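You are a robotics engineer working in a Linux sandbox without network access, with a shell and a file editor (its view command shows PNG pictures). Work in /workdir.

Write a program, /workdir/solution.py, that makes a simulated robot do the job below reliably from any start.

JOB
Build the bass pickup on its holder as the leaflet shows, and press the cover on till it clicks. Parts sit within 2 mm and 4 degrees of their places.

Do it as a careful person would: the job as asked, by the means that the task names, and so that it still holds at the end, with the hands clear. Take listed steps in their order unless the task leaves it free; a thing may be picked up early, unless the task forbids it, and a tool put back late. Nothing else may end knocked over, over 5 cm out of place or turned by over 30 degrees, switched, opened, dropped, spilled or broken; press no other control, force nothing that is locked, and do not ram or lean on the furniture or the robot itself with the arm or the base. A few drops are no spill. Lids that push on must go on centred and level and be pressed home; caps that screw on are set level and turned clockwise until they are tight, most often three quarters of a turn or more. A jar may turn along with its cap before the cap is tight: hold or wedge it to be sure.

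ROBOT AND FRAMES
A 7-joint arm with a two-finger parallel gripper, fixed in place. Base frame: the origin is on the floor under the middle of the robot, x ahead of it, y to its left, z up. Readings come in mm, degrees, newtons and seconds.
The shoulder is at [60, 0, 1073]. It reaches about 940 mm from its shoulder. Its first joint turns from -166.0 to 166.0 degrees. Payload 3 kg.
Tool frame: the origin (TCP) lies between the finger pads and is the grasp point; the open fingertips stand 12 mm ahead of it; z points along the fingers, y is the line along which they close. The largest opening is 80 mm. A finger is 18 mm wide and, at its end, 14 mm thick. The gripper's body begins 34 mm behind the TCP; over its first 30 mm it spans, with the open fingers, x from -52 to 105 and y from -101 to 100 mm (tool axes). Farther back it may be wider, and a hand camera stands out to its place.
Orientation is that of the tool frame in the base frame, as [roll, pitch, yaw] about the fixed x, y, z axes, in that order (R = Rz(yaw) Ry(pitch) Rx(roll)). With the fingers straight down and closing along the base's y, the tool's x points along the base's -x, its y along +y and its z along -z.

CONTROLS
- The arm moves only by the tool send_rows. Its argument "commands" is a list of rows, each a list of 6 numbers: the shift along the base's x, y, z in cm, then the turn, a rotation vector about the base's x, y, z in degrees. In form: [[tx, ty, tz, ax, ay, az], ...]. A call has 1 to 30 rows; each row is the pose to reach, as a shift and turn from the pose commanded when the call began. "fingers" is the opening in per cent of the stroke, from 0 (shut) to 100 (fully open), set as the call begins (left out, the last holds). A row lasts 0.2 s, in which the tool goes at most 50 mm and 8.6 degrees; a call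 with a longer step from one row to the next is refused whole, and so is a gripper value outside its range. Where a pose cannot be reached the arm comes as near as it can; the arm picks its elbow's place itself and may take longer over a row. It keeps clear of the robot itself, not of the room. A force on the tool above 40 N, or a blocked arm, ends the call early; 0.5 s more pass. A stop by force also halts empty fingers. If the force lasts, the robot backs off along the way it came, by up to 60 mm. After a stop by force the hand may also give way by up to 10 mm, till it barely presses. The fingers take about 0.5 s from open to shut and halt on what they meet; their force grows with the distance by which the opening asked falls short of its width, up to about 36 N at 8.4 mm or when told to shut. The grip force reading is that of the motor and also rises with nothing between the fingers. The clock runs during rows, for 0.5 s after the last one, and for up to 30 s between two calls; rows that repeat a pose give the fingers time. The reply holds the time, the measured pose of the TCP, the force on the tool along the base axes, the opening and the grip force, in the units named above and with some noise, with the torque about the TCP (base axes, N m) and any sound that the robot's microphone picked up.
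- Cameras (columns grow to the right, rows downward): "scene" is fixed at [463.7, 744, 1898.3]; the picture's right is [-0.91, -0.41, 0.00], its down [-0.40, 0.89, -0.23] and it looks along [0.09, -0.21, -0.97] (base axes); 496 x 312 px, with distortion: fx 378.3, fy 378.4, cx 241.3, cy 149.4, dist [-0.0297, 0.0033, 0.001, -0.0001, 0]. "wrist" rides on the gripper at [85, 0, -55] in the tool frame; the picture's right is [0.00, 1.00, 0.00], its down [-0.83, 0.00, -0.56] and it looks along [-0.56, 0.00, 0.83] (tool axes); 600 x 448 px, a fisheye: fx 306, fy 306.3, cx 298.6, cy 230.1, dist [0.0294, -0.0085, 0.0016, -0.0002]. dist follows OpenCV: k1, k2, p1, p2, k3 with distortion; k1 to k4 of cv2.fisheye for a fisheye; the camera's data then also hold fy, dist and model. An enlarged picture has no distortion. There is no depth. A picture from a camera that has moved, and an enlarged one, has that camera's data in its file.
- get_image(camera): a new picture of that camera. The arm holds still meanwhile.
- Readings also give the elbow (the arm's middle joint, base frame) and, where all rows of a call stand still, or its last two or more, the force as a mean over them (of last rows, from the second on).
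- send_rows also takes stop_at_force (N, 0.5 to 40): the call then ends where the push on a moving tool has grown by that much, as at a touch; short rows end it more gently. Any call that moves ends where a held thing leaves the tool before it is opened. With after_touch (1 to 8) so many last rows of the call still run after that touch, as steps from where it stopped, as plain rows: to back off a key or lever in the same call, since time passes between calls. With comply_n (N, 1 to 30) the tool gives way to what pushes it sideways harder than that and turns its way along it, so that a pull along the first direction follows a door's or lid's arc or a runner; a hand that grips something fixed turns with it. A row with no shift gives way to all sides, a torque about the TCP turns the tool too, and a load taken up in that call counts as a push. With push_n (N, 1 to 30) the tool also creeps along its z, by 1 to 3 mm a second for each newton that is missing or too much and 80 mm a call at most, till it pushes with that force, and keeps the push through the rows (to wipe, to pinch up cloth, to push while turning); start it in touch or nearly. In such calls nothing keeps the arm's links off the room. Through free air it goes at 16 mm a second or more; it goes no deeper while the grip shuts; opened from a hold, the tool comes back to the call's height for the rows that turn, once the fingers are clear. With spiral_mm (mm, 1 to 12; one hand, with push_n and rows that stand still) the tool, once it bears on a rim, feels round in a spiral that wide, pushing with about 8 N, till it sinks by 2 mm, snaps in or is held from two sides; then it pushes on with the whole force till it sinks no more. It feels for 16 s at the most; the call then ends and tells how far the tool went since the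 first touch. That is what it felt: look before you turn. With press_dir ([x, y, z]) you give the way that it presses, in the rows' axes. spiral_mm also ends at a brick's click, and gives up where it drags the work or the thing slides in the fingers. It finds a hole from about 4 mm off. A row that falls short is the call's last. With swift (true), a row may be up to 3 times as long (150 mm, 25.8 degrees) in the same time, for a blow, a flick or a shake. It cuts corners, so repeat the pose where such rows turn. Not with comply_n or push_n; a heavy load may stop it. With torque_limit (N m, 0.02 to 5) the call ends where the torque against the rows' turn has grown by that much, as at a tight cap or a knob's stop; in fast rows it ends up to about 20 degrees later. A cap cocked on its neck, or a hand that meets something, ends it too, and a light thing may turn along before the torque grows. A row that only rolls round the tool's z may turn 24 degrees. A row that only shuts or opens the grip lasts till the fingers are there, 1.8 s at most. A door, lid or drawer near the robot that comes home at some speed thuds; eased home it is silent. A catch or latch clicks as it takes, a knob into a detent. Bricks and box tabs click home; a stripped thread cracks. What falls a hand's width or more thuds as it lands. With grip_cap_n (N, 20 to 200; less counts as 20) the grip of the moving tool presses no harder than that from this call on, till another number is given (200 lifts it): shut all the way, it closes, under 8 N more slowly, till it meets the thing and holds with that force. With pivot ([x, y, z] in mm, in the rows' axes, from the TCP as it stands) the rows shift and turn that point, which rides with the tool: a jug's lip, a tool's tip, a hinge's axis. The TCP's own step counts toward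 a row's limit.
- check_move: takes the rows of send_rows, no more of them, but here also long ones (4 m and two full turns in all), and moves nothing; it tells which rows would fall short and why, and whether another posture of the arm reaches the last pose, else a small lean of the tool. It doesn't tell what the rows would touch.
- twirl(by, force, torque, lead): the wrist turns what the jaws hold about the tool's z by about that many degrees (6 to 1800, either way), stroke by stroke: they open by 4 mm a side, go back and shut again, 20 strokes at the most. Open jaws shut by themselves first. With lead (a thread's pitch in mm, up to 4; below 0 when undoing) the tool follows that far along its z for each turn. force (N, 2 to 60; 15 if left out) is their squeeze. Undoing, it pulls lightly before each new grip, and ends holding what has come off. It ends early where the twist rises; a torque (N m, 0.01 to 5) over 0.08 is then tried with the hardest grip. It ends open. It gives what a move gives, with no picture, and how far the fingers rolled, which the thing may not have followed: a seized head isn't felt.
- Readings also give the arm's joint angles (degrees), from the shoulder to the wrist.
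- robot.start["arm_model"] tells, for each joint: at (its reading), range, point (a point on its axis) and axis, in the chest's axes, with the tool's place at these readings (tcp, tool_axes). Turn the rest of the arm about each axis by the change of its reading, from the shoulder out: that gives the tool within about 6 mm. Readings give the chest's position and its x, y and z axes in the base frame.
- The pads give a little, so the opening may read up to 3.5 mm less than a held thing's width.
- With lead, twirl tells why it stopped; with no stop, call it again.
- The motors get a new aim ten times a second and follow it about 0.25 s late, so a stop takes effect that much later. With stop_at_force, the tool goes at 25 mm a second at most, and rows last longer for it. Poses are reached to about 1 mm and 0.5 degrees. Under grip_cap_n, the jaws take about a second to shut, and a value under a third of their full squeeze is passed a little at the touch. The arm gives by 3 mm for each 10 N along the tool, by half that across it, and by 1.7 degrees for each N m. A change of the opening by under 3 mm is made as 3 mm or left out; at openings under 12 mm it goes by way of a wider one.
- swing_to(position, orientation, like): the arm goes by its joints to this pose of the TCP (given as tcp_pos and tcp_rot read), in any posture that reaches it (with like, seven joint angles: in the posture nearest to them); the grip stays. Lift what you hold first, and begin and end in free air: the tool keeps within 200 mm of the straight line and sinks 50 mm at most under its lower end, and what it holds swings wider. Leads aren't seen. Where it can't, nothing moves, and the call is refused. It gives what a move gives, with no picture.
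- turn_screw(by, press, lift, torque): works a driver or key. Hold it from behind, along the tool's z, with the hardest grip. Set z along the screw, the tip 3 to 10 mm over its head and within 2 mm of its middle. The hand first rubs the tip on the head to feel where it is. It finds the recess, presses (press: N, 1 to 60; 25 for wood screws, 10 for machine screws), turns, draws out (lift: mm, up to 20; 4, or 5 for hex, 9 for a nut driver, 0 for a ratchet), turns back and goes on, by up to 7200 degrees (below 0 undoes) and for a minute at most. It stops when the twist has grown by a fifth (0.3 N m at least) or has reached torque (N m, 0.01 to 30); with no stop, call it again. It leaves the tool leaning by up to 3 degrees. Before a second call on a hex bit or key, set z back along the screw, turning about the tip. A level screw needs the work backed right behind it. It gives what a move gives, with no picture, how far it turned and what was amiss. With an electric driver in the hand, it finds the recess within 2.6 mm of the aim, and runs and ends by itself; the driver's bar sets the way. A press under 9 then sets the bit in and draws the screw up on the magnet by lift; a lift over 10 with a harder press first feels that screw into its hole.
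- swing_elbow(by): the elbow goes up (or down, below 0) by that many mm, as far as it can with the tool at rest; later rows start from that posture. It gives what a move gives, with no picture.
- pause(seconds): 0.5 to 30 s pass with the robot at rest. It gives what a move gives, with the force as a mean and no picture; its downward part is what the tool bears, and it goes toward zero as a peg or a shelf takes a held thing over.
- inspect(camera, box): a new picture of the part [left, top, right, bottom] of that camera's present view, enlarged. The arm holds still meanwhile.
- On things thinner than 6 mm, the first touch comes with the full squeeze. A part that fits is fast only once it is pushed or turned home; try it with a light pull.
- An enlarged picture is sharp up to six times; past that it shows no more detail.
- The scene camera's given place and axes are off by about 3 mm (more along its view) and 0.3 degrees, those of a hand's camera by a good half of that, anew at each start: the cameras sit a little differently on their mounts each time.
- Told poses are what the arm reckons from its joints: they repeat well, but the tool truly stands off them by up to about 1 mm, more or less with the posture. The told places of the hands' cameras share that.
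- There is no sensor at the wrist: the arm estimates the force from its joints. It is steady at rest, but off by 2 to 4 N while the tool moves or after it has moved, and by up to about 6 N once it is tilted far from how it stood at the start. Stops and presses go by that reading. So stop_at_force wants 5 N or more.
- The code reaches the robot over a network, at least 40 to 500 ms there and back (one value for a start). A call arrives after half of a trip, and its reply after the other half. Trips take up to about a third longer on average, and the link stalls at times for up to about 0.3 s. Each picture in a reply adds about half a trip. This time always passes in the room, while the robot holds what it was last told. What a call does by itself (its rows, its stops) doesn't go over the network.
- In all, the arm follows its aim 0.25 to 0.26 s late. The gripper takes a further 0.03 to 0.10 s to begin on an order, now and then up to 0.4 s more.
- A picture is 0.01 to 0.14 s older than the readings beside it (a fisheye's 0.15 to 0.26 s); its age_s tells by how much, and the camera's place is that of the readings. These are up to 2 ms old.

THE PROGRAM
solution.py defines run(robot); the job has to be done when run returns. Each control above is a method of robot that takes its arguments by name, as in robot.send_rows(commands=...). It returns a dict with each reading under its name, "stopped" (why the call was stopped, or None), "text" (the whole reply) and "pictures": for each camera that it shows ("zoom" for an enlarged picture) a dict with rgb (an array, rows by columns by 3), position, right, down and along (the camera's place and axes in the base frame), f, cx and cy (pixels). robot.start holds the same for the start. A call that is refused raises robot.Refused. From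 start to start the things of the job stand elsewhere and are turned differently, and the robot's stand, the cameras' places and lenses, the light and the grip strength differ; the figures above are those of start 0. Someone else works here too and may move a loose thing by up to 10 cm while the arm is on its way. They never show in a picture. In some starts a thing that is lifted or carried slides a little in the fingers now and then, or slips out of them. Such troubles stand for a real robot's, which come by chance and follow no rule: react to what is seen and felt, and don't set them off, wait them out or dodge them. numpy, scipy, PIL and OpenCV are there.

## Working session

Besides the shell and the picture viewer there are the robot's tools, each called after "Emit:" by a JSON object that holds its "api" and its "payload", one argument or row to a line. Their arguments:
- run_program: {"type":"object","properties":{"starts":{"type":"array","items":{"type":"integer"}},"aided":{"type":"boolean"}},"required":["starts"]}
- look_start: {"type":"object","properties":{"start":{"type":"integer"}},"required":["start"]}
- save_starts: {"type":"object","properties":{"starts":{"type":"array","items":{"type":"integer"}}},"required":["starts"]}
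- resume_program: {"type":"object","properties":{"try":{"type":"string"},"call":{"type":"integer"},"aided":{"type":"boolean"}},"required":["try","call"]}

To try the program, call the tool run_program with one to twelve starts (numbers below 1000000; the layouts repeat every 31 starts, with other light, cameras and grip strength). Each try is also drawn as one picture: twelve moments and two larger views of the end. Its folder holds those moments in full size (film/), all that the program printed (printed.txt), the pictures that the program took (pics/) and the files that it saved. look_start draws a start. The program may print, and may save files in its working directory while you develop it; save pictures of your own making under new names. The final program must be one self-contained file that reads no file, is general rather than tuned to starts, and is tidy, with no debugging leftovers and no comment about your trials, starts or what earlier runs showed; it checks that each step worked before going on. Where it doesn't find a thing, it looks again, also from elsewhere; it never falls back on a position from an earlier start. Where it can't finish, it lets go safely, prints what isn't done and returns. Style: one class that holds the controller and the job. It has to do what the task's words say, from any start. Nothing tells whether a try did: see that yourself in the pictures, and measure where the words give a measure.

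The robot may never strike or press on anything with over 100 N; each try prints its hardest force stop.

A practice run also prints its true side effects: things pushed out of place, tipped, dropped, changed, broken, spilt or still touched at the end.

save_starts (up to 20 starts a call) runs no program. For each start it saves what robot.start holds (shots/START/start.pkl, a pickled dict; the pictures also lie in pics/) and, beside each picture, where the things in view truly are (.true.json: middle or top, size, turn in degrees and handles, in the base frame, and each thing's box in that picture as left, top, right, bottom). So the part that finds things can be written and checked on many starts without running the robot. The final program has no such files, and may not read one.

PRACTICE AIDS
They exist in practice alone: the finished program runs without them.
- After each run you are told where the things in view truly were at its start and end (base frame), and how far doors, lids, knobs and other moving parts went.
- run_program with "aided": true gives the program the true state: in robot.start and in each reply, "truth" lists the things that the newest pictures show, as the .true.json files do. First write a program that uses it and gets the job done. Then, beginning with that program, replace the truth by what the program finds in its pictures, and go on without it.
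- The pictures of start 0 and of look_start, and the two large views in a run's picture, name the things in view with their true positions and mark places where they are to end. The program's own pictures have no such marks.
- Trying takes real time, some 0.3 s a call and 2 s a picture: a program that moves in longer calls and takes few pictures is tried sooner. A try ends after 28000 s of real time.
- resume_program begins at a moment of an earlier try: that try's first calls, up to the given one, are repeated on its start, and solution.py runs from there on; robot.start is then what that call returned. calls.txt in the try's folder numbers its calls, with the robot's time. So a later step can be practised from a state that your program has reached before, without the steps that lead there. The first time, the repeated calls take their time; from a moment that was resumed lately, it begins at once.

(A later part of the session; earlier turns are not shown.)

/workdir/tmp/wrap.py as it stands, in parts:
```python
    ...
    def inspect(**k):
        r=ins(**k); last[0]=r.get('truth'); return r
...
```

Emit:
{"api": "run_program", "payload": {
  "starts": [237,241,242,243,244,245,246,247,248,249,250,251],
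  "aided": true
}}

```text
start 237: the program ran to its end; ended at 769 s after 389 calls; force stops 0; side effects: none; picture: runs/045_start237/film.png
truly, at the start (base frame, mm): pickup baseplate middle [569.0, 404.0, 915.0], turned 20.0 degrees; bar magnet middle [334.0, 426.0, 920.0], turned -142.0 degrees; wound coil middle [631.0, 421.0, 907.0], turned -106.0 degrees; pole piece middle [462.0, 460.0, 909.0], turned -150.0 degrees; pole piece middle [424.0, 409.0, 909.0], turned -114.0 degrees; pole piece middle [424.0, 443.0, 905.0], turned -92.0 degrees; pickup cover middle [699.0, 567.0, 912.0], turned 19.0 degrees; leaflet middle [505.0, 258.0, 1033.0], turned 180.0 degrees; pickup parts board middle [365.0, 512.0, 908.0], turned 180.0 degrees
truly, at the end (base frame, mm): pickup baseplate middle [515.0, 512.0, 930.0], turned 0.0 degrees; wound coil middle [516.0, 512.0, 937.0], turned -180.0 degrees; pole piece middle [525.0, 512.0, 940.0], turned 117.0 degrees; pole piece middle [488.0, 512.0, 940.0], turned 135.0 degrees; pole piece middle [544.0, 513.0, 940.0], turned 36.0 degrees; pole piece middle [507.0, 512.0, 940.0], turned -13.0 degrees; pickup cover middle [515.0, 512.0, 936.0], turned 0.0 degrees; pickup parts board middle [365.0, 512.0, 908.0], turned 180.0 degrees; leaflet middle [505.0, 258.0, 1033.0], turned 180.0 degrees; blue bar clamp handle middle [508.0, 659.0, 747.0], turned to -0.0 degrees (shut 0.0, open 360.0); blue bar clamp pad middle [604.0, 659.0, 747.0], slid to -0.0 (shut 0.0, open 25.0); blue bar clamp jaw middle [565.0, 660.0, 734.0], slid to 0.0 (shut 0.0, open 420.0); fret spacing card middle [898.0, 501.0, 902.0], turned 118.0 degrees; blue bar clamp middle [690.0, 660.0, 734.0], turned -180.0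 degrees; grey bar clamp handle middle [488.0, 669.0, 608.0], turned to 0.0 degrees (shut 0.0, open 360.0); outer handscrew handle middle [895.0, 323.0, 926.0], turned to -0.0 degrees (shut 0.0, open 360.0)
truly, parts that move: outer handscrew handle turns from 0 (shut) to 360 (open) degrees: -0 at the start, -0 to -0 on the way, -0 at the end; blue bar clamp pad slides from 0 (shut) to 25 (open) mm: -0 at the start, -0 to -0 on the way, -0 at the end; blue bar clamp handle turns from 0 (shut) to 360 (open) degrees: -0 at the start, -0 to -0 on the way, -0 at the end; blue bar clamp jaw slides from 0 (shut) to 420 (open) mm: 0 at the start, 0 to 0 on the way, 0 at the end; handscrew jaw turns from -12 (shut) to 38 (open) degrees: -0 at the start, -0 to -0 on the way, -0 at the end; grey bar clamp handle turns from 0 (shut) to 360 (open) degrees: 0 at the start, 0 to 0 on the way, 0 at the end; grey bar clamp jaw slides from 0 (shut) to 420 (open) mm: 0 at the start, 0 to 0 on the way, 0 at the end
415 Trying again: the pole piece is not where it was.
452 Trying again: the pole piece is not where it was.
534 put_down pole piece
621 Trying again: the cover is not where it was.
766 The pickup is built, and its cover has clicked home.
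769 built 8 real 1677s cpu 279s views 77

start 241: the program ran to its end; ended at 522 s after 300 calls; force stops 0; side effects: none; picture: runs/045_start241/film.png
truly, at the start (base frame, mm): pickup baseplate middle [533.0, 268.0, 913.0], turned 38.0 degrees; bar magnet middle [322.0, 465.0, 903.0], turned -146.0 degrees; wound coil middle [296.0, 405.0, 907.0], turned 145.0 degrees; pole piece middle [373.0, 330.0, 909.0], turned 108.0 degrees; pickup cover middle [273.0, 545.0, 912.0], turned 113.0 degrees; fret spacing card middle [142.0, 705.0, 902.0], turned -107.0 degrees; mahogany offcut middle [-55.0, 776.0, 933.0], turned -90.0 degrees
truly, at the end (base frame, mm): pickup baseplate middle [405.0, 427.0, 930.0], turned 135.0 degrees; wound coil middle [406.0, 427.0, 937.0], turned 135.0 degrees; pole piece middle [399.0, 433.0, 940.0], turned 141.0 degrees; pole piece middle [412.0, 420.0, 940.0], turned 175.0 degrees; pole piece middle [425.0, 406.0, 940.0], turned 3.0 degrees; pole piece middle [386.0, 447.0, 940.0], turned 6.0 degrees; pickup cover middle [405.0, 427.0, 936.0], turned 135.0 degrees; pickup parts board middle [516.0, 331.0, 908.0], turned -52.0 degrees; leaflet middle [591.0, 599.0, 1033.0], turned -45.0 degrees; blue bar clamp handle middle [305.0, 318.0, 747.0], turned to -0.0 degrees (shut 0.0, open 360.0); blue bar clamp pad middle [238.0, 385.0, 747.0], slid to -0.0 (shut 0.0, open 25.0); blue bar clamp jaw middle [265.0, 357.0, 734.0], slid to 0.0 (shut 0.0, open 420.0); fret spacing card middle [142.0, 705.0, 902.0], turned -107.0 degrees; blue bar clamp middle [177.0, 446.0, 734.0], turned -45.0 degrees; grey bar clamp handle middle [313.0, 296.0, 608.0], turned to 0.0 degrees (shut 0.0, open 360.0);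 grey bar clamp pad middle [245.0, 364.0, 608.0], slid to 0.0 (shut 0.0, open 25.0)
truly, parts that move: blue bar clamp handle turns from 0 (shut) to 360 (open) degrees: -0 at the start, -0 to -0 on the way, -0 at the end; blue bar clamp jaw slides from 0 (shut) to 420 (open) mm: 0 at the start, 0 to 0 on the way, 0 at the end; blue bar clamp pad slides from 0 (shut) to 25 (open) mm: -0 at the start, -0 to -0 on the way, -0 at the end; grey bar clamp handle turns from 0 (shut) to 360 (open) degrees: 0 at the start, 0 to 0 on the way, 0 at the end; grey bar clamp jaw slides from 0 (shut) to 420 (open) mm: 0 at the start, 0 to 0 on the way, 0 at the end; grey bar clamp pad slides from 0 (shut) to 25 (open) mm: 0 at the start, 0 to 0 on the way, 0 at the end; outer handscrew handle turns from 0 (shut) to 360 (open) degrees: -0 at the start, -0 to -0 on the way, -0 at the end; handscrew jaw turns from -12 (shut) to 38 (open) degrees: -0 at the start, -0 to -0 on the way, -0 at the end
138 put_down magnet
520 The pickup is built, and its cover has clicked home.
522 built 8 real 1454s cpu 211s views 59

start 242: the program ran to its end; ended at 719 s after 411 calls; force stops 0; side effects: none; picture: runs/045_start242/film.png
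truly, at the start (base frame, mm): pickup baseplate middle [333.0, 647.0, 925.0], turned -90.0 degrees; bar magnet middle [270.0, 600.0, 912.0], turned 154.0 degrees; wound coil middle [693.0, 619.0, 907.0], turned -19.0 degrees; pole piece middle [285.0, 690.0, 918.0], turned 91.0 degrees; pole piece middle [393.0, 550.0, 909.0], turned 2.0 degrees; pole piece middle [415.0, 701.0, 909.0], turned -129.0 degrees; pole piece middle [569.0, 508.0, 909.0], turned 81.0 degrees; pickup cover middle [670.0, 527.0, 912.0], turned -146.0 degrees; leaflet middle [452.0, 353.0, 1033.0], turned 179.0 degrees
truly, at the end (base frame, mm): pickup baseplate middle [465.0, 612.0, 930.0], turned 180.0 degrees; bar magnet middle [465.0, 612.0, 927.0], turned 180.0 degrees; wound coil middle [466.0, 613.0, 937.0], turned 0.0 degrees; pole piece middle [456.0, 613.0, 940.0], turned 75.0 degrees; pole piece middle [437.0, 613.0, 940.0], turned 46.0 degrees; pole piece middle [475.0, 613.0, 940.0], turned -140.0 degrees; pole piece middle [494.0, 612.0, 940.0], turned 108.0 degrees; pickup cover middle [465.0, 612.0, 936.0], turned -180.0 degrees; pickup parts board middle [315.0, 612.0, 908.0], turned 180.0 degrees; leaflet middle [452.0, 353.0, 1033.0], turned 179.0 degrees; blue bar clamp handle middle [459.0, 759.0, 747.0], turned to -0.0 degrees (shut 0.0, open 360.0); blue bar clamp pad middle [555.0, 759.0, 747.0], slid to -0.0 (shut 0.0, open 25.0); blue bar clamp jaw middle [515.0, 759.0, 734.0], slid to 0.0 (shut 0.0, open 420.0); fret spacing card middle [849.0, 601.0, 902.0], turned 118.0 degrees; blue bar clamp middle [640.0, 759.0, 734.0], turned 180.0 degrees; grey bar clamp handle middle [439.0, 769.0, 608.0], turned to 0.0 degrees (shut 0.0, open 360.0)
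truly, parts that move: blue bar clamp handle turns from 0 (shut) to 360 (open) degrees: -0 at the start, -0 to -0 on the way, -0 at the end; blue bar clamp jaw slides from 0 (shut) to 420 (open) mm: 0 at the start, 0 to 0 on the way, 0 at the end; blue bar clamp pad slides from 0 (shut) to 25 (open) mm: -0 at the start, -0 to -0 on the way, -0 at the end; grey bar clamp handle turns from 0 (shut) to 360 (open) degrees: 0 at the start, 0 to 0 on the way, 0 at the end; grey bar clamp jaw slides from 0 (shut) to 420 (open) mm: 0 at the start, 0 to 0 on the way, 0 at the end; grey bar clamp pad slides from 0 (shut) to 25 (open) mm: 0 at the start, 0 to 0 on the way, 0 at the end; outer handscrew handle turns from 0 (shut) to 360 (open) degrees: -0 at the start, -0 to -0 on the way, -0 at the end; handscrew jaw turns from -12 (shut) to 38 (open) degrees: -0 at the start, -0 to -0 on the way, -0 at the end
132 put_down magnet
192 not seated magnet
299 drag [-88.  -18.7   0. ] p 45 r8 room 9
716 The pickup is built, and its cover has clicked home.
719 built 8 real 1685s cpu 255s views 76

start 243: the program ran to its end; ended at 643 s after 292 calls; force stops 0; side effects: none; picture: runs/045_start243/film.png
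truly, at the start (base frame, mm): pickup baseplate middle [543.0, 548.0, 911.0], turned 33.0 degrees; bar magnet middle [617.0, 423.0, 903.0], turned 11.0 degrees; wound coil middle [738.0, 410.0, 907.0], turned 154.0 degrees; pole piece middle [450.0, 357.0, 909.0], turned -14.0 degrees; pole piece middle [374.0, 504.0, 918.0], turned 127.0 degrees; pole piece middle [534.0, 348.0, 909.0], turned 159.0 degrees; pole piece middle [597.0, 386.0, 909.0], turned 119.0 degrees; pickup cover middle [691.0, 550.0, 912.0], turned -96.0 degrees; leaflet middle [510.0, 209.0, 1033.0], turned 180.0 degrees
truly, at the end (base frame, mm): pickup baseplate middle [515.0, 462.0, 930.0], turned 0.0 degrees; wound coil middle [515.0, 462.0, 937.0], turned 180.0 degrees; pole piece middle [525.0, 462.0, 940.0], turned 31.0 degrees; pole piece middle [486.0, 462.0, 940.0], turned 110.0 degrees; pole piece middle [506.0, 462.0, 940.0], turned -157.0 degrees; pole piece middle [543.0, 462.0, 940.0], turned 134.0 degrees; pickup cover middle [515.0, 462.0, 936.0], turned 0.0 degrees; pickup parts board middle [366.0, 456.0, 908.0], turned 178.0 degrees; leaflet middle [510.0, 209.0, 1033.0], turned 180.0 degrees; blue bar clamp handle middle [508.0, 609.0, 747.0], turned to -0.0 degrees (shut 0.0, open 360.0); blue bar clamp pad middle [604.0, 609.0, 747.0], slid to -0.0 (shut 0.0, open 25.0); blue bar clamp jaw middle [565.0, 610.0, 734.0], slid to 0.0 (shut 0.0, open 420.0); fret spacing card middle [898.0, 451.0, 902.0], turned 118.0 degrees; blue bar clamp middle [690.0, 610.0, 734.0], turned -180.0 degrees; grey bar clamp pad middle [584.0, 619.0, 608.0], slid to 0.0 (shut 0.0, open 25.0); outer handscrew handle middle [895.0, 273.0, 926.0], turned to -0.0 degrees (shut 0.0, open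 360.0)
truly, parts that move: blue bar clamp handle turns from 0 (shut) to 360 (open) degrees: -0 at the start, -0 to -0 on the way, -0 at the end; blue bar clamp pad slides from 0 (shut) to 25 (open) mm: -0 at the start, -0 to -0 on the way, -0 at the end; blue bar clamp jaw slides from 0 (shut) to 420 (open) mm: 0 at the start, 0 to 0 on the way, 0 at the end; grey bar clamp pad slides from 0 (shut) to 25 (open) mm: 0 at the start, 0 to 0 on the way, 0 at the end; grey bar clamp jaw slides from 0 (shut) to 420 (open) mm: 0 at the start, 0 to 0 on the way, 0 at the end; outer handscrew handle turns from 0 (shut) to 360 (open) degrees: -0 at the start, -0 to -0 on the way, -0 at the end; handscrew jaw turns from -12 (shut) to 38 (open) degrees: -0 at the start, -0 to -0 on the way, -0 at the end; inner handscrew handle turns from 0 (shut) to 360 (open) degrees: -0 at the start, -0 to -0 on the way, -0 at the end
640 The pickup is built, and its cover has clicked home.
643 built 8 real 1535s cpu 192s views 55

start 244: the program ran to its end; ended at 936 s after 481 calls; force stops 0; side effects: none; picture: runs/045_start244/film.png
truly, at the start (base frame, mm): pickup baseplate middle [584.0, 430.0, 908.0], turned 179.0 degrees; bar magnet middle [313.0, 420.0, 906.0], turned -57.0 degrees; wound coil middle [729.0, 490.0, 907.0], turned 102.0 degrees; pole piece middle [399.0, 379.0, 909.0], turned -126.0 degrees; pole piece middle [381.0, 554.0, 918.0], turned 92.0 degrees; pole piece middle [403.0, 597.0, 905.0], turned 117.0 degrees; pole piece middle [597.0, 531.0, 909.0], turned 143.0 degrees; pickup cover middle [768.0, 596.0, 912.0], turned 145.0 degrees; leaflet middle [505.0, 258.0, 1033.0], turned 180.0 degrees
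truly, at the end (base frame, mm): pickup baseplate middle [515.0, 512.0, 930.0], turned 180.0 degrees; wound coil middle [516.0, 512.0, 937.0], turned 180.0 degrees; pole piece middle [506.0, 512.0, 940.0], turned -20.0 degrees; pole piece middle [487.0, 512.0, 940.0], turned 75.0 degrees; pole piece middle [525.0, 512.0, 940.0], turned -79.0 degrees; pole piece middle [544.0, 512.0, 940.0], turned 159.0 degrees; pickup cover middle [515.0, 512.0, 936.0], turned -180.0 degrees; pickup parts board middle [356.0, 531.0, 908.0], turned -172.0 degrees; leaflet middle [505.0, 258.0, 1033.0], turned 180.0 degrees; blue bar clamp handle middle [508.0, 659.0, 747.0], turned to -0.0 degrees (shut 0.0, open 360.0); blue bar clamp pad middle [604.0, 659.0, 747.0], slid to -0.0 (shut 0.0, open 25.0); blue bar clamp jaw middle [565.0, 660.0, 734.0], slid to 0.0 (shut 0.0, open 420.0); fret spacing card middle [898.0, 501.0, 902.0], turned 118.0 degrees; blue bar clamp middle [690.0, 660.0, 734.0], turned -180.0 degrees; grey bar clamp handle middle [488.0, 669.0, 608.0], turned to 0.0 degrees (shut 0.0, open 360.0); outer handscrew handle middle [895.0, 323.0, 926.0], turned to -0.0 degrees (shut 0.0, open 360.0)
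truly, parts that move: blue bar clamp pad slides from 0 (shut) to 25 (open) mm: -0 at the start, -0 to -0 on the way, -0 at the end; blue bar clamp handle turns from 0 (shut) to 360 (open) degrees: -0 at the start, -0 to -0 on the way, -0 at the end; outer handscrew handle turns from 0 (shut) to 360 (open) degrees: -0 at the start, -0 to -0 on the way, -0 at the end; blue bar clamp jaw slides from 0 (shut) to 420 (open) mm: 0 at the start, 0 to 0 on the way, 0 at the end; grey bar clamp handle turns from 0 (shut) to 360 (open) degrees: 0 at the start, 0 to 0 on the way, 0 at the end; grey bar clamp jaw slides from 0 (shut) to 420 (open) mm: 0 at the start, 0 to 0 on the way, 0 at the end; handscrew jaw turns from -12 (shut) to 38 (open) degrees: -0 at the start, -0 to -0 on the way, -0 at the end; inner handscrew handle turns from 0 (shut) to 360 (open) degrees: -0 at the start, -0 to -0 on the way, -0 at the end
142 put_down magnet
224 drag [-72.8 -52.9   0. ] p 35 r20 room 42
560 put_down pole piece
614 put_down pole piece
698 drag [-45.  -77.9   0. ] p 66 r-8 room 22
779 drag [-45.  -77.9   0. ] p 35 r20 room 39
933 The pickup is built, and its cover has clicked home.
936 built 8 real 1970s cpu 360s views 85

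start 245: the program ran to its end; ended at 691 s after 381 calls; force stops 0; side effects: none; picture: runs/045_start245/film.png
truly, at the start (base frame, mm): pickup baseplate middle [440.0, 680.0, 910.0], turned -169.0 degrees; bar magnet middle [375.0, 528.0, 906.0], turned 87.0 degrees; wound coil middle [625.0, 548.0, 907.0], turned -22.0 degrees; pole piece middle [384.0, 584.0, 909.0], turned 143.0 degrees; pole piece middle [313.0, 501.0, 909.0], turned 38.0 degrees; pole piece middle [556.0, 529.0, 909.0], turned -74.0 degrees; pole piece middle [487.0, 473.0, 909.0], turned -20.0 degrees; pickup cover middle [605.0, 704.0, 912.0], turned 38.0 degrees; leaflet middle [455.0, 358.0, 1033.0], turned 180.0 degrees; pickup parts board middle [315.0, 612.0, 908.0], turned 180.0 degrees
truly, at the end (base frame, mm): pickup baseplate middle [465.0, 612.0, 930.0], turned 180.0 degrees; wound coil middle [464.0, 612.0, 937.0], turned 0.0 degrees; pole piece middle [436.0, 612.0, 940.0], turned 142.0 degrees; pole piece middle [474.0, 612.0, 940.0], turned 131.0 degrees; pole piece middle [493.0, 612.0, 940.0], turned -58.0 degrees; pole piece middle [455.0, 612.0, 940.0], turned 41.0 degrees; pickup cover middle [465.0, 612.0, 936.0], turned 0.0 degrees; pickup parts board middle [315.0, 612.0, 908.0], turned 180.0 degrees; leaflet middle [455.0, 358.0, 1033.0], turned 180.0 degrees; blue bar clamp handle middle [459.0, 759.0, 747.0], turned to -0.0 degrees (shut 0.0, open 360.0); blue bar clamp pad middle [555.0, 759.0, 747.0], slid to -0.0 (shut 0.0, open 25.0); blue bar clamp jaw middle [515.0, 759.0, 734.0], slid to 0.0 (shut 0.0, open 420.0); fret spacing card middle [849.0, 601.0, 902.0], turned 118.0 degrees; blue bar clamp middle [640.0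, 759.0, 734.0], turned 180.0 degrees; grey bar clamp handle middle [439.0, 769.0, 608.0], turned to 0.0 degrees (shut 0.0, open 360.0); grey bar clamp pad middle [535.0, 769.0, 608.0], slid to 0.0 (shut 0.0, open 25.0)
truly, parts that move: outer handscrew handle turns from 0 (shut) to 360 (open) degrees: -0 at the start, -0 to -0 on the way, -0 at the end; blue bar clamp pad slides from 0 (shut) to 25 (open) mm: -0 at the start, -0 to -0 on the way, -0 at the end; blue bar clamp handle turns from 0 (shut) to 360 (open) degrees: -0 at the start, -0 to -0 on the way, -0 at the end; blue bar clamp jaw slides from 0 (shut) to 420 (open) mm: 0 at the start, 0 to 0 on the way, 0 at the end; grey bar clamp handle turns from 0 (shut) to 360 (open) degrees: 0 at the start, 0 to 0 on the way, 0 at the end; grey bar clamp pad slides from 0 (shut) to 25 (open) mm: 0 at the start, 0 to 0 on the way, 0 at the end; grey bar clamp jaw slides from 0 (shut) to 420 (open) mm: 0 at the start, 0 to 0 on the way, 0 at the end; handscrew jaw turns from -12 (shut) to 38 (open) degrees: -0 at the start, -0 to -0 on the way, -0 at the end
100 Trying again: the arm cannot take the planned posture.
131 drag [ 27.4 -12.2   0. ] p 15 r20 room 50
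218 put_down magnet
586 Trying again: the cover is not where it was.
688 The pickup is built, and its cover has clicked home.
691 built 8 real 1614s cpu 268s views 76

start 246: the program ran to its end; ended at 557 s after 307 calls; force stops 0; side effects: none; picture: runs/045_start246/film.png
truly, at the start (base frame, mm): pickup baseplate middle [537.0, 570.0, 908.0], turned -33.0 degrees; bar magnet middle [401.0, 483.0, 919.0], turned -169.0 degrees; wound coil middle [668.0, 381.0, 907.0], turned -116.0 degrees; pole piece middle [569.0, 410.0, 909.0], turned -123.0 degrees; pole piece middle [596.0, 460.0, 909.0], turned 145.0 degrees; pole piece middle [402.0, 336.0, 909.0], turned 97.0 degrees; pole piece middle [510.0, 350.0, 909.0], turned 66.0 degrees; pickup cover middle [670.0, 544.0, 912.0], turned -52.0 degrees; leaflet middle [505.0, 208.0, 1033.0], turned 180.0 degrees
truly, at the end (base frame, mm): pickup baseplate middle [516.0, 462.0, 930.0], turned 0.0 degrees; wound coil middle [516.0, 462.0, 937.0], turned 180.0 degrees; pole piece middle [487.0, 462.0, 940.0], turned -32.0 degrees; pole piece middle [544.0, 462.0, 940.0], turned 147.0 degrees; pole piece middle [525.0, 462.0, 940.0], turned -149.0 degrees; pole piece middle [506.0, 462.0, 940.0], turned 20.0 degrees; pickup cover middle [516.0, 462.0, 936.0], turned 0.0 degrees; pickup parts board middle [359.0, 480.0, 908.0], turned -179.0 degrees; leaflet middle [505.0, 208.0, 1033.0], turned 180.0 degrees; blue bar clamp handle middle [509.0, 609.0, 747.0], turned to -0.0 degrees (shut 0.0, open 360.0); blue bar clamp pad middle [604.0, 609.0, 747.0], slid to -0.0 (shut 0.0, open 25.0); blue bar clamp jaw middle [565.0, 609.0, 734.0], slid to 0.0 (shut 0.0, open 420.0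); fret spacing card middle [899.0, 451.0, 902.0], turned 118.0 degrees; blue bar clamp middle [690.0, 609.0, 734.0], turned 180.0 degrees; grey bar clamp handle middle [489.0, 619.0, 608.0], turned to 0.0 degrees (shut 0.0, open 360.0); grey bar clamp pad middle [584.0, 619.0, 608.0], slid to 0.0 (shut 0.0, open 25.0)
truly, parts that move: blue bar clamp handle turns from 0 (shut) to 360 (open) degrees: -0 at the start, -0 to -0 on the way, -0 at the end; blue bar clamp pad slides from 0 (shut) to 25 (open) mm: -0 at the start, -0 to -0 on the way, -0 at the end; blue bar clamp jaw slides from 0 (shut) to 420 (open) mm: 0 at the start, 0 to 0 on the way, 0 at the end; grey bar clamp handle turns from 0 (shut) to 360 (open) degrees: 0 at the start, 0 to 0 on the way, 0 at the end; grey bar clamp pad slides from 0 (shut) to 25 (open) mm: 0 at the start, 0 to 0 on the way, 0 at the end; grey bar clamp jaw slides from 0 (shut) to 420 (open) mm: 0 at the start, 0 to 0 on the way, 0 at the end; outer handscrew handle turns from 0 (shut) to 360 (open) degrees: -0 at the start, -0 to -0 on the way, -0 at the end; handscrew jaw turns from -12 (shut) to 38 (open) degrees: -0 at the start, -0 to -0 on the way, -0 at the end
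412 drag [ -9.4 -89.5   0. ] p 15 r-20 room 44
555 The pickup is built, and its cover has clicked home.
557 built 8 real 1505s cpu 233s views 61

start 247: the program ran to its end; ended at 617 s after 342 calls; force stops 0; side effects: none; picture: runs/045_start247/film.png
truly, at the start (base frame, mm): pickup baseplate middle [349.0, 650.0, 921.0], turned -143.0 degrees; bar magnet middle [479.0, 705.0, 903.0], turned 18.0 degrees; wound coil middle [490.0, 524.0, 907.0], turned -140.0 degrees; pole piece middle [381.0, 562.0, 909.0], turned -108.0 degrees; pickup cover middle [674.0, 622.0, 912.0], turned 28.0 degrees; pickup parts board middle [308.0, 617.0, 908.0], turned 178.0 degrees; leaflet middle [456.0, 355.0, 1033.0], turned -179.0 degrees
truly, at the end (base frame, mm): pickup baseplate middle [466.0, 612.0, 930.0], turned 180.0 degrees; bar magnet middle [466.0, 612.0, 927.0], turned 0.0 degrees; wound coil middle [466.0, 612.0, 937.0], turned 0.0 degrees; pole piece middle [495.0, 612.0, 940.0], turned -60.0 degrees; pole piece middle [437.0, 612.0, 940.0], turned -106.0 degrees; pole piece middle [475.0, 612.0, 940.0], turned 139.0 degrees; pole piece middle [456.0, 612.0, 940.0], turned 41.0 degrees; pickup cover middle [466.0, 612.0, 936.0], turned 0.0 degrees; pickup parts board middle [308.0, 617.0, 908.0], turned 178.0 degrees; leaflet middle [456.0, 355.0, 1033.0], turned -179.0 degrees; blue bar clamp handle middle [459.0, 759.0, 747.0], turned to -0.0 degrees (shut 0.0, open 360.0); blue bar clamp pad middle [555.0, 759.0, 747.0], slid to -0.0 (shut 0.0, open 25.0); blue bar clamp jaw middle [515.0, 759.0, 734.0], slid to 0.0 (shut 0.0, open 420.0); fret spacing card middle [849.0, 601.0, 902.0], turned 118.0 degrees; blue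 bar clamp middle [640.0, 759.0, 734.0], turned 180.0 degrees; grey bar clamp handle middle [439.0, 769.0, 608.0], turned to 0.0 degrees (shut 0.0, open 360.0)
truly, parts that move: blue bar clamp handle turns from 0 (shut) to 360 (open) degrees: -0 at the start, -0 to -0 on the way, -0 at the end; blue bar clamp pad slides from 0 (shut) to 25 (open) mm: -0 at the start, -0 to -0 on the way, -0 at the end; blue bar clamp jaw slides from 0 (shut) to 420 (open) mm: 0 at the start, 0 to 0 on the way, 0 at the end; grey bar clamp handle turns from 0 (shut) to 360 (open) degrees: 0 at the start, 0 to 0 on the way, 0 at the end; grey bar clamp jaw slides from 0 (shut) to 420 (open) mm: 0 at the start, 0 to 0 on the way, 0 at the end; outer handscrew handle turns from 0 (shut) to 360 (open) degrees: -0 at the start, -0 to -0 on the way, -0 at the end; handscrew jaw turns from -12 (shut) to 38 (open) degrees: -0 at the start, -0 to -0 on the way, -0 at the end; inner handscrew handle turns from 0 (shut) to 360 (open) degrees: -0 at the start, -0 to -0 on the way, -0 at the end
192 Trying again: the part slipped out of the fingers.
614 The pickup is built, and its cover has clicked home.
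617 built 8 real 1525s cpu 224s views 64

start 248: the program ran to its end; ended at 592 s after 329 calls; force stops 0; side effects: none; picture: runs/045_start248/film.png
truly, at the start (base frame, mm): pickup baseplate middle [411.0, 430.0, 925.0], turned -70.0 degrees; bar magnet middle [650.0, 438.0, 903.0], turned -113.0 degrees; wound coil middle [713.0, 399.0, 907.0], turned -5.0 degrees; pole piece middle [546.0, 416.0, 909.0], turned 153.0 degrees; pole piece middle [566.0, 560.0, 915.0], turned -12.0 degrees; pole piece middle [479.0, 411.0, 909.0], turned 117.0 degrees; pole piece middle [470.0, 560.0, 909.0], turned -60.0 degrees; pickup cover middle [720.0, 517.0, 912.0], turned 18.0 degrees; pickup parts board middle [415.0, 512.0, 908.0], turned 180.0 degrees; leaflet middle [555.0, 258.0, 1033.0], turned 180.0 degrees
truly, at the end (base frame, mm): pickup baseplate middle [565.0, 512.0, 930.0], turned 0.0 degrees; wound coil middle [565.0, 512.0, 937.0], turned 0.0 degrees; pole piece middle [556.0, 512.0, 940.0], turned -178.0 degrees; pole piece middle [575.0, 512.0, 940.0], turned -104.0 degrees; pole piece middle [594.0, 512.0, 940.0], turned -123.0 degrees; pole piece middle [537.0, 512.0, 940.0], turned -60.0 degrees; pickup cover middle [565.0, 512.0, 936.0], turned 0.0 degrees; pickup parts board middle [415.0, 512.0, 908.0], turned 180.0 degrees; leaflet middle [555.0, 258.0, 1033.0], turned 180.0 degrees; blue bar clamp handle middle [559.0, 659.0, 747.0], turned to -0.0 degrees (shut 0.0, open 360.0); blue bar clamp pad middle [654.0, 659.0, 747.0], slid to -0.0 (shut 0.0, open 25.0); blue bar clamp jaw middle [615.0, 659.0, 734.0], slid to 0.0 (shut 0.0, open 420.0); fret spacing card middle [949.0, 501.0, 902.0], turned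 118.0 degrees; blue bar clamp middle [740.0, 659.0, 734.0], turned 180.0 degrees; grey bar clamp handle middle [539.0, 669.0, 608.0], turned to 0.0 degrees (shut 0.0, open 360.0); grey bar clamp pad middle [634.0, 669.0, 608.0], slid to 0.0 (shut 0.0, open 25.0)
truly, parts that move: blue bar clamp handle turns from 0 (shut) to 360 (open) degrees: -0 at the start, -0 to -0 on the way, -0 at the end; outer handscrew handle turns from 0 (shut) to 360 (open) degrees: -0 at the start, -0 to -0 on the way, -0 at the end; blue bar clamp pad slides from 0 (shut) to 25 (open) mm: -0 at the start, -0 to -0 on the way, -0 at the end; blue bar clamp jaw slides from 0 (shut) to 420 (open) mm: 0 at the start, 0 to 0 on the way, 0 at the end; grey bar clamp handle turns from 0 (shut) to 360 (open) degrees: 0 at the start, 0 to 0 on the way, 0 at the end; grey bar clamp pad slides from 0 (shut) to 25 (open) mm: 0 at the start, 0 to 0 on the way, 0 at the end; handscrew jaw turns from -12 (shut) to 38 (open) degrees: -0 at the start, -0 to -0 on the way, -0 at the end; grey bar clamp jaw slides from 0 (shut) to 420 (open) mm: 0 at the start, 0 to 0 on the way, 0 at the end
160 drag [-48.5  35.3   0. ] p 15 r-20 room 46
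589 The pickup is built, and its cover has clicked home.
592 built 8 real 1585s cpu 236s views 61

start 249: the program ran to its end; ended at 584 s after 319 calls; force stops 0; side effects: none; picture: runs/045_start249/film.png
truly, at the start (base frame, mm): pickup baseplate middle [640.0, 168.0, 925.0], turned -4.0 degrees; bar magnet middle [718.0, 121.0, 903.0], turned 47.0 degrees; wound coil middle [762.0, 94.0, 907.0], turned -104.0 degrees; pole piece middle [593.0, -8.0, 909.0], turned -99.0 degrees; pole piece middle [602.0, 47.0, 909.0], turned 61.0 degrees; pole piece middle [619.0, 25.0, 909.0], turned 66.0 degrees; pole piece middle [679.0, -14.0, 909.0], turned -52.0 degrees; pickup cover middle [779.0, -94.0, 912.0], turned 146.0 degrees; pickup parts board middle [578.0, 142.0, 908.0], turned 130.0 degrees
truly, at the end (base frame, mm): pickup baseplate middle [691.0, 34.0, 930.0], turned -45.0 degrees; wound coil middle [691.0, 34.0, 937.0], turned -45.0 degrees; pole piece middle [684.0, 40.0, 940.0], turned -146.0 degrees; pole piece middle [671.0, 54.0, 940.0], turned 46.0 degrees; pole piece middle [711.0, 13.0, 940.0], turned 145.0 degrees; pole piece middle [698.0, 27.0, 940.0], turned -143.0 degrees; pickup cover middle [691.0, 34.0, 936.0], turned 135.0 degrees; pickup parts board middle [578.0, 142.0, 908.0], turned 130.0 degrees; leaflet middle [542.0, -162.0, 1033.0], turned 138.0 degrees; blue bar clamp handle middle [790.0, 142.0, 747.0], turned to -0.0 degrees (shut 0.0, open 360.0); blue bar clamp pad middle [858.0, 74.0, 747.0], slid to -0.0 (shut 0.0, open 25.0); blue bar clamp jaw middle [831.0, 102.0, 734.0], slid to 0.0 (shut 0.0, open 420.0); fret spacing card middle [954.0, -246.0, 902.0], turned 73.0 degrees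; blue bar clamp middle [919.0, 14.0, 734.0], turned 135.0 degrees; grey bar clamp handle middle [783.0, 163.0, 608.0], turned to 0.0 degrees (shut 0.0, open 360.0); outer handscrew handle middle [826.0, -369.0, 926.0], turned to -0.0 degrees (shut 0.0, open 360.0)
truly, parts that move: blue bar clamp handle turns from 0 (shut) to 360 (open) degrees: -0 at the start, -0 to -0 on the way, -0 at the end; blue bar clamp pad slides from 0 (shut) to 25 (open) mm: -0 at the start, -0 to -0 on the way, -0 at the end; blue bar clamp jaw slides from 0 (shut) to 420 (open) mm: 0 at the start, 0 to 0 on the way, 0 at the end; grey bar clamp handle turns from 0 (shut) to 360 (open) degrees: 0 at the start, 0 to 0 on the way, 0 at the end; grey bar clamp pad slides from 0 (shut) to 25 (open) mm: 0 at the start, 0 to 0 on the way, 0 at the end; outer handscrew handle turns from 0 (shut) to 360 (open) degrees: -0 at the start, -0 to -0 on the way, -0 at the end; handscrew jaw turns from -12 (shut) to 38 (open) degrees: -0 at the start, -0 to -0 on the way, -0 at the end
114 Trying again: the fingers missed the magnet.
581 The pickup is built, and its cover has clicked home.
584 built 8 real 1537s cpu 221s views 62

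start 250: the program ran to its end; ended at 512 s after 285 calls; force stops 1, the hardest at 40 N; side effects: none; picture: runs/045_start250/film.png
truly, at the start (base frame, mm): pickup baseplate middle [460.0, 558.0, 920.0], turned 162.0 degrees; bar magnet middle [499.0, 375.0, 903.0], turned -131.0 degrees; wound coil middle [515.0, 569.0, 907.0], turned -73.0 degrees; pole piece middle [665.0, 516.0, 909.0], turned 55.0 degrees; pole piece middle [580.0, 534.0, 909.0], turned 158.0 degrees; pole piece middle [378.0, 442.0, 918.0], turned 156.0 degrees; pole piece middle [377.0, 335.0, 909.0], turned -69.0 degrees; pickup cover middle [665.0, 423.0, 912.0], turned -90.0 degrees; pickup parts board middle [377.0, 471.0, 908.0], turned 171.0 degrees; leaflet middle [501.0, 209.0, 1033.0], turned -178.0 degrees
truly, at the end (base frame, mm): pickup baseplate middle [516.0, 462.0, 930.0], turned -180.0 degrees; wound coil middle [516.0, 462.0, 937.0], turned 0.0 degrees; pole piece middle [544.0, 462.0, 940.0], turned 151.0 degrees; pole piece middle [525.0, 461.0, 940.0], turned -130.0 degrees; pole piece middle [506.0, 462.0, 940.0], turned 140.0 degrees; pole piece middle [487.0, 462.0, 940.0], turned -131.0 degrees; pickup cover middle [516.0, 462.0, 936.0], turned 0.0 degrees; pickup parts board middle [377.0, 471.0, 908.0], turned 171.0 degrees; leaflet middle [501.0, 209.0, 1033.0], turned -178.0 degrees; blue bar clamp handle middle [509.0, 609.0, 747.0], turned to -0.0 degrees (shut 0.0, open 360.0); blue bar clamp pad middle [604.0, 609.0, 747.0], slid to -0.0 (shut 0.0, open 25.0); blue bar clamp jaw middle [565.0, 609.0, 734.0], slid to 0.0 (shut 0.0, open 420.0); fret spacing card middle [899.0, 451.0, 902.0], turned 118.0 degrees;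 blue bar clamp middle [690.0, 609.0, 734.0], turned 180.0 degrees; grey bar clamp handle middle [489.0, 619.0, 608.0], turned to 0.0 degrees (shut 0.0, open 360.0); grey bar clamp pad middle [584.0, 619.0, 608.0], slid to 0.0 (shut 0.0, open 25.0)
truly, parts that move: blue bar clamp handle turns from 0 (shut) to 360 (open) degrees: -0 at the start, -0 to -0 on the way, -0 at the end; blue bar clamp jaw slides from 0 (shut) to 420 (open) mm: 0 at the start, 0 to 0 on the way, 0 at the end; blue bar clamp pad slides from 0 (shut) to 25 (open) mm: -0 at the start, -0 to -0 on the way, -0 at the end; grey bar clamp handle turns from 0 (shut) to 360 (open) degrees: 0 at the start, 0 to 0 on the way, 0 at the end; grey bar clamp pad slides from 0 (shut) to 25 (open) mm: 0 at the start, 0 to 0 on the way, 0 at the end; grey bar clamp jaw slides from 0 (shut) to 420 (open) mm: 0 at the start, 0 to 0 on the way, 0 at the end; outer handscrew handle turns from 0 (shut) to 360 (open) degrees: -0 at the start, -0 to -0 on the way, -0 at the end; handscrew jaw turns from -12 (shut) to 38 (open) degrees: -0 at the start, -0 to -0 on the way, -0 at the end
509 The pickup is built, and its cover has clicked home.
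512 built 8 real 1318s cpu 185s views 55

start 251: the program ran to its end; ended at 539 s after 272 calls; force stops 0; side effects: none; picture: runs/045_start251/film.png
truly, at the start (base frame, mm): pickup baseplate middle [311.0, 563.0, 919.0], turned 24.0 degrees; bar magnet middle [492.0, 537.0, 903.0], turned -176.0 degrees; wound coil middle [622.0, 491.0, 907.0], turned -22.0 degrees; pole piece middle [413.0, 328.0, 909.0], turned 110.0 degrees; pickup cover middle [723.0, 366.0, 912.0], turned 172.0 degrees; pickup parts board middle [326.0, 468.0, 908.0], turned -174.0 degrees
truly, at the end (base frame, mm): pickup baseplate middle [465.0, 462.0, 930.0], turned 0.0 degrees; wound coil middle [466.0, 463.0, 937.0], turned 0.0 degrees; pole piece middle [475.0, 462.0, 940.0], turned 5.0 degrees; pole piece middle [494.0, 462.0, 940.0], turned -78.0 degrees; pole piece middle [437.0, 463.0, 940.0], turned 170.0 degrees; pole piece middle [456.0, 462.0, 940.0], turned 160.0 degrees; pickup cover middle [465.0, 462.0, 936.0], turned -180.0 degrees; pickup parts board middle [326.0, 468.0, 908.0], turned -174.0 degrees; leaflet middle [455.0, 208.0, 1033.0], turned 180.0 degrees; blue bar clamp handle middle [459.0, 609.0, 747.0], turned to -0.0 degrees (shut 0.0, open 360.0); blue bar clamp pad middle [554.0, 609.0, 747.0], slid to -0.0 (shut 0.0, open 25.0); blue bar clamp jaw middle [515.0, 609.0, 734.0], slid to 0.0 (shut 0.0, open 420.0); fret spacing card middle [849.0, 451.0, 902.0], turned 118.0 degrees; blue bar clamp middle [640.0, 609.0, 734.0], turned 180.0 degrees; grey bar clamp handle middle [439.0, 619.0, 608.0], turned to 0.0 degrees (shut 0.0, open 360.0); outer handscrew handle middle [845.0, 273.0, 926.0], turned to -0.0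 degrees (shut 0.0, open 360.0)
truly, parts that move: blue bar clamp handle turns from 0 (shut) to 360 (open) degrees: -0 at the start, -0 to -0 on the way, -0 at the end; blue bar clamp pad slides from 0 (shut) to 25 (open) mm: -0 at the start, -0 to -0 on the way, -0 at the end; blue bar clamp jaw slides from 0 (shut) to 420 (open) mm: 0 at the start, 0 to 0 on the way, 0 at the end; grey bar clamp handle turns from 0 (shut) to 360 (open) degrees: 0 at the start, 0 to 0 on the way, 0 at the end; grey bar clamp jaw slides from 0 (shut) to 420 (open) mm: 0 at the start, 0 to 0 on the way, 0 at the end; outer handscrew handle turns from 0 (shut) to 360 (open) degrees: -0 at the start, -0 to -0 on the way, -0 at the end; handscrew jaw turns from -12 (shut) to 38 (open) degrees: -0 at the start, -0 to -0 on the way, -0 at the end; inner handscrew handle turns from 0 (shut) to 360 (open) degrees: -0 at the start, -0 to -0 on the way, -0 at the end
535 The pickup is built, and its cover has clicked home.
539 built 8 real 1325s cpu 189s views 55
```

```bash
cd /workdir; f(){ echo "== $1"; cat runs/045_start$1/log.txt | grep -v swing | sed -E 's/ d \[[^]]*\]//' | cut -c1-${4:-170} | awk -v a=$2 -v b=$3 '$1>=a && $1<=b'; }; f 250 480 512; f 242 160 235; f 249 80 135 260
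```

```text
== 250
480  fit#51 held cove v[52] 0.32 [514.8 489.4 965.3 h179.7 t0.4] E [ 0.3 -0.4 -1. ]
480  fit#52 _fit coil v[52] 0.48 [515.2 461.7 930.4 h179.9 t0.2] E [-0.2  0.3  0.2]
485  fit#53 held cove v[53] 0.39 [514.9 462.2 949.2 h179.8 t0.1] E [ 0.1 -0.1 -1.1]
485  fit#54 _fit coil v[52, 53] 0.28 [515.2 461.7 930.4 h179.9 t0.2] E [-0.2  0.3  0.2]
491   lined [-0.09, 0.04, -0.15, 0.27, 0.22, 0.29] calls 3
495   feel left 1.3 F [ 0.5 -0.1  4.7]
500  fit#55 rest cove v[54] 0.43 [516.0 461.8 924.7 h-179.7 t0.1] E [ 0.  -0.8 -0.6]
500 SITS cover True
505   stop [516.4 462.9 959.4] F [1.4 0.8 1.7] w 12.8 row 19: the force on the tool passed its limit at 40 N (the readings a heard: snap
509   feel left 19.3 F [1.4 0.8 1.7]
509 !! The pickup is built, and its cover has clicked home.
512 !! built 8 real 1318s cpu 185s views 55
== 242
163   feel left 0.0 F [0.8 0.5 1. ]
164  fit#11 rest magn v[18, 19] 0.83 [450.8 512.8 900.5 h-40.0 t0.1] E [-0.7  0.5  0.5]
167   feel left -0.0 F [1.  1.  1.4]
170 TOOK magnet w 11.3
173  fit#12 held magn v[20] 0.86 [465.3 584.7 949.1 h-0.2 t0.1] E [-0.7  0.7  0.1]
173  fit#13 _fit base v[20] 0.70 [464.6 612.8 922.1 h0.3 t0.0] E [-0.4  0.8  0.2]
176  fit#14 held magn v[21] 0.76 [464.6 612.7 932.6 h0.3 t0.1] E [-0.4  0.7  0.6]
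176  fit#15 _fit base v[20, 21] 0.62 [464.6 612.8 922.2 h0.3 t0.1] E [-0.4  0.8  0.3]
185   lined [0.22, -0.16, -0.4, -0.26, 0.08, -0.01] calls 5
187   feel left 1.5 F [1.3 1.  3.3]
192  fit#16 rest magn v[22] 0.77 [464.6 613.5 926.0 h0.2 t19.5] E [-0.3  0.5 -0.1]
192 !! not seated magnet
192 -- advance 1
192 plan st7 magnet ('[464.7 612.3 940.9 h0.2 t160.5]', 'w', 12.5, 'p', 19, 2.4, 22.5)
197  fit#17 rest magn v[23, 24] 0.73 [465.1 613.7 927.3 h0.2 t20.4] E [0.  0.7 1.1]
197 plan st8 magnet ('[464.8 612.6 942.1 h0.2 t159.5]', 'w', 12.5, 'p', 20, 2.5, 22.5)
214   feel left -0.2 F [0.1 0.6 1.2]
215  fit#18 rest magn v[24, 25] 0.80 [464.8 613.6 926.5 h0.2 t20.0] E [-0.2  0.5  0.3]
217   feel left 0.1 F [0.2 0.8 0.9]
221 TOOK magnet w 11.9
223  fit#19 held magn v[26] 0.38 [464.3 584.8 950.0 h0.1 t0.3] E [-0.7  0.8  1. ]
223  fit#20 _fit base v[26] 0.69 [464.4 612.2 922.0 h0.2 t0.1] E [-0.6  1.2  0.1]
227  fit#21 held magn v[27] 0.41 [466.4 612.4 930.5 h0.3 t4.8] E [ 1.7  0.4 -0.5]
227  fit#22 _fit base v[26, 27] 0.61 [464.5 612.1 922.3 h0.2 t0.1] E [-0.5  1.1  0.4]
232   lined [-0.16, -0.04, 1.41, 0.08, 0.16, 0.07] calls 3
234    sent [ 0.  0. -7.] err [0.2 0.1 4.7] q [ 59  35   1  92 -32  45 -99] room 49 F [-0.2 -1.4  8.7]
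234   feel left 4.7 F [-0.2 -1.4  8.7]
== 249
84  fit#6 rest base v[12] 0.59 [691.0 33.7 921.7 h135.0 t0.0] E [ 0.5 -0.4 -0.2]
84 SITS baseplate True
84 -- advance 1
84 plan st3 magnet ('[718.0 121.5 915.1 h-133.1 t160.0]', 'w', 12.5, 'p', 20, 0.8, 22.5)
92  fit#7 rest magn v[13, 14] 0.81 [718.1 122.3 899.2 h47.0 t0.0] E [-1.  -0.8 -0.8]
92 plan st4 magnet ('[718.2 122.3 914.3 h-133.0 t160.0]', 'w', 12.5, 'p', 20, 0.7, 22.5)
108   feel left -0.1 F [-0.1  0.   0.9]
109  fit#8 rest magn v[14, 15] 0.81 [718.1 122.2 899.5 h-133.0 t0.0] E [28.  40.  -0.5]
112   feel left -0.2 F [0.4 0.9 1.4]
114 !! Trying again: the fingers missed the magnet.
128 survey v16 cove[778.9 -93.0 900.0 h146.2 t0.0]0.34 pole[602.5 47.3 900.0 h-0.0 t0.0]0.41 pole[592.7 -7.8 900.0 h0.0 t0.0]0.39 pole[618.8 25.3 900.0 h0.0 t0.0]0.38 pole[678.8 -13.4 900.0 h0.0 t0.0]0.36 coil[761.5 94.6 900.0 h76.4 t0.0]0.32 magn[707.7 171.0 
128 -- advance 1
128 plan st6 magnet ('[710.6 174.0 915.1 h-134.5 t160.0]', 'w', 12.5, 'p', 20, 1.2, 22.5)
```

```bash
cd /workdir; f(){ echo "== $1"; cat runs/045_start$1/log.txt | grep -E "!!|survey|rest|REFUS|plan" | sed -E 's/ d \[[^]]*\]//; s/ h-?[0-9.]+ t0.[0-9]\]/]/g' | cut -c1-${4:-170} | awk -v a=$2 -v b=$3 '$1>=a && $1<=b'; }; f 237 395 480 260; f 237 605 660; f 245 80 105 330; f 245 570 625
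```

```text
== 237
402  fit#41 rest pole v[42] 0.86 [524.0 512.2 930.5] E [-0.   0.2  0. ]
402 plan st13 pole piece ('[516.5 559.7 925.8 h-90.0 t180.0]', 'w', 9.5, 'p', 0, 1.8, 19.5)
415  fit#42 rest pole v[43, 44] 0.35 [505.6 562.4 905.2 h-0.9 t90.0] E [-50.4  -9.  -34.8]
415 !! Trying again: the pole piece is not where it was.
441 survey v45 cove[698.9 565.4 900.0]0.33 pole[516.6 464.1 906.0]0.09
441 plan st15 pole piece ('[517.0 462.5 931.5 h105.0 t152.0]', 'w', 9.5, 'p', 28, 0.9, 19.5)
452  fit#43 rest pole v[49, 50] 0.25 [503.7 460.7 908.2 h-1.7 t90.0] E [-56.3 -12.2 -31.8]
452 !! Trying again: the pole piece is not where it was.
== 237
607  fit#53 rest pole v[64] 0.85 [506.2 511.8 930.4] E [-0.8 -0.2 -0.1]
607 plan st21 cover ('[696.5 564.6 923.8 h18.8 t152.0]', 'w', 30.8, 'p', 28, 2.3, 40.8)
621  fit#54 rest cove v[65, 66] 0.04 [716.3 545.4 900.2] E [49.7 42.7 -0.1]
621 !! Trying again: the cover is not where it was.
== 245
94  fit#6 rest base v[12] 0.57 [464.1 612.9 922.6] E [-0.9  0.9  0.7]
94 plan st3 magnet ('[369.4 530.7 915.4 h-2.8 t170.0]', 'w', 64, 'p', 10, 3.1, 69)
100   REFUSED [311.9 549.7 996.8] [180. -20. -40.] like [ 135.2   72.2  -91.8  102.4   53.    82.2 -105.5] from [ 118.8   69.1  -85.5   89.2   57.2   78.4 -127. ] it found no way there; nothing moved
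100 !! Trying again: the arm cannot take the planned posture.
== 245
586  fit#54 rest cove v[64, 65] 0.06 [604.3 705.3 900.2] E [36.2 71.2 -0.1]
586 !! Trying again: the cover is not where it was.
603 survey v66 cove[619.9 627.5 900.0]0.36
603 plan st25 cover ('[606.9 622.9 923.7 h19.4 t152.0]', 'w', 30.8, 'p', 28, 2.7, 40.8)
620  fit#55 rest cove v[70, 71] 0.56 [619.7 628.0 900.1] E [-0.   1.  -0.2]
620 plan st26 cover ('[606.7 623.3 923.8 h19.7 t152.0]', 'w', 30.8, 'p', 28, 1.9, 40.8)
```

```bash
cd /workdir; awk '$2>183 && $2<193' runs/045_start242/calls.txt; awk '$1>=232 && $1<=262' runs/045_start242/log.txt | grep -v swing | cut -c1-150; cat > solution.py <<'EOF'
def run(robot):
    def look(tag):
        r=robot.inspect(camera='wrist',box=[200,90,400,290])
        print(tag,[(t['name'][-6:],t['centre']) for t in r['truth'] if 'magnet' in t['name'] or 'basep' in t['name']])
    def rows(c,**k):
        r=robot.send_rows(commands=c,**k); print(r['tcp_pos'],r['tcp_rot'],r['force'],r['grip_width'],r['grip_force'])
    s=robot.start; print(s['tcp_pos'],s['tcp_rot'],s['force'],s['grip_width'])
    rows([[0]*6]*2,fingers=18.5/0.8); look('opened')
    rows([[0,0,0.8*k,0,0,0] for k in (1,2,3)]); look('lifted')
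EOF
```

```text
109 183.8 s send_rows
110 185.4 s send_rows
111 187.0 s send_rows
112 188.0 s send_rows
113 189.4 s send_rows
114 190.4 s send_rows
115 191.5 s pause
116 191.6 s inspect
232   lined [-0.16, -0.04, 1.41, 0.08, 0.16, 0.07] calls 3
234    sent [ 0.  0. -7.] err [0.2 0.1 4.7] q [ 59  35   1  92 -32  45 -99] room 49 F [-0.2 -1.4  8.7]
234   feel left 4.7 F [-0.2 -1.4  8.7]
237  fit#23 held magn v[28] 0.43 [462.3 611.2 933.7 h0.1 t8.9] d [-2.1 -0.1  0.7  0.   8.7 -0.1] E [ 0.8  0.3 -0.3]
237  fit#24 _fit base v[26, 28] 0.58 [464.5 612.1 922.1 h0.1 t0.1] d [ 0.   0.1 -0.2 -0.  -0.1 -0.1] E [-0.5  0.1  0.2]
241   lined [0.12, -0.16, 1.42, 0.13, 0.14, 0.01] calls 2
241   stop [461.1 611.8 942.5] F [-0.9  1.5  1.1] w 11.9 row 5: the force on the tool changed by as much as was asked
243   feel left 6.4 F [-0.9  1.5  1.1]
245  fit#25 held magn v[29] 0.54 [464.8 611.9 935.2 h0.2 t3.9] d [-0.1 -0.3  2.6  0.  -3.8 -0. ] E [ 0.6 -0.1  3.2]
245  fit#26 _fit base v[26, 29] 0.44 [464.6 612.3 921.9 h-0.2 t0.2] d [ 0.1  0.1 -0.2 -0.1 -0.2 -0.3] E [-0.5  0.3  0. ]
249   lined [-0.05, -0.11, 0.36, -0.48, 0.11, -0.32] calls 2
249   stop [461.9 612.4 940.1] F [-1.   1.7  1.5] w 11.6 row 5: the force on the tool changed by as much as was asked
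251   feel left 5.6 F [-1.   1.7  1.5]
254  fit#27 held magn v[30] 0.58 [465.5 612.3 931.9 h-0.1 t1.3] d [ 0.6  0.1  0.1 -0.  -1.2 -0.1] E [1.5 0.3 2.9]
254  fit#28 _fit base v[26, 30] 0.53 [464.4 612.4 921.5 h0.0 t0.2] d [-0.2  0.1 -0.4  0.1 -0.   0.2] E [-0.6  0.4 -0.4]
259    sent [-1.  -0.  -0.5] err [ 3.3 -0.3  1. ] q [ 63  34  -3  93 -36  43 -94] room 48 F [6.  1.9 2.6]
261    sent [-0.9  0.1 -0.5] err [ 4.3 -0.5  1.5] q [ 63  34  -3  93 -36  44 -95] room 49 F [8.3 3.9 1.7]
```

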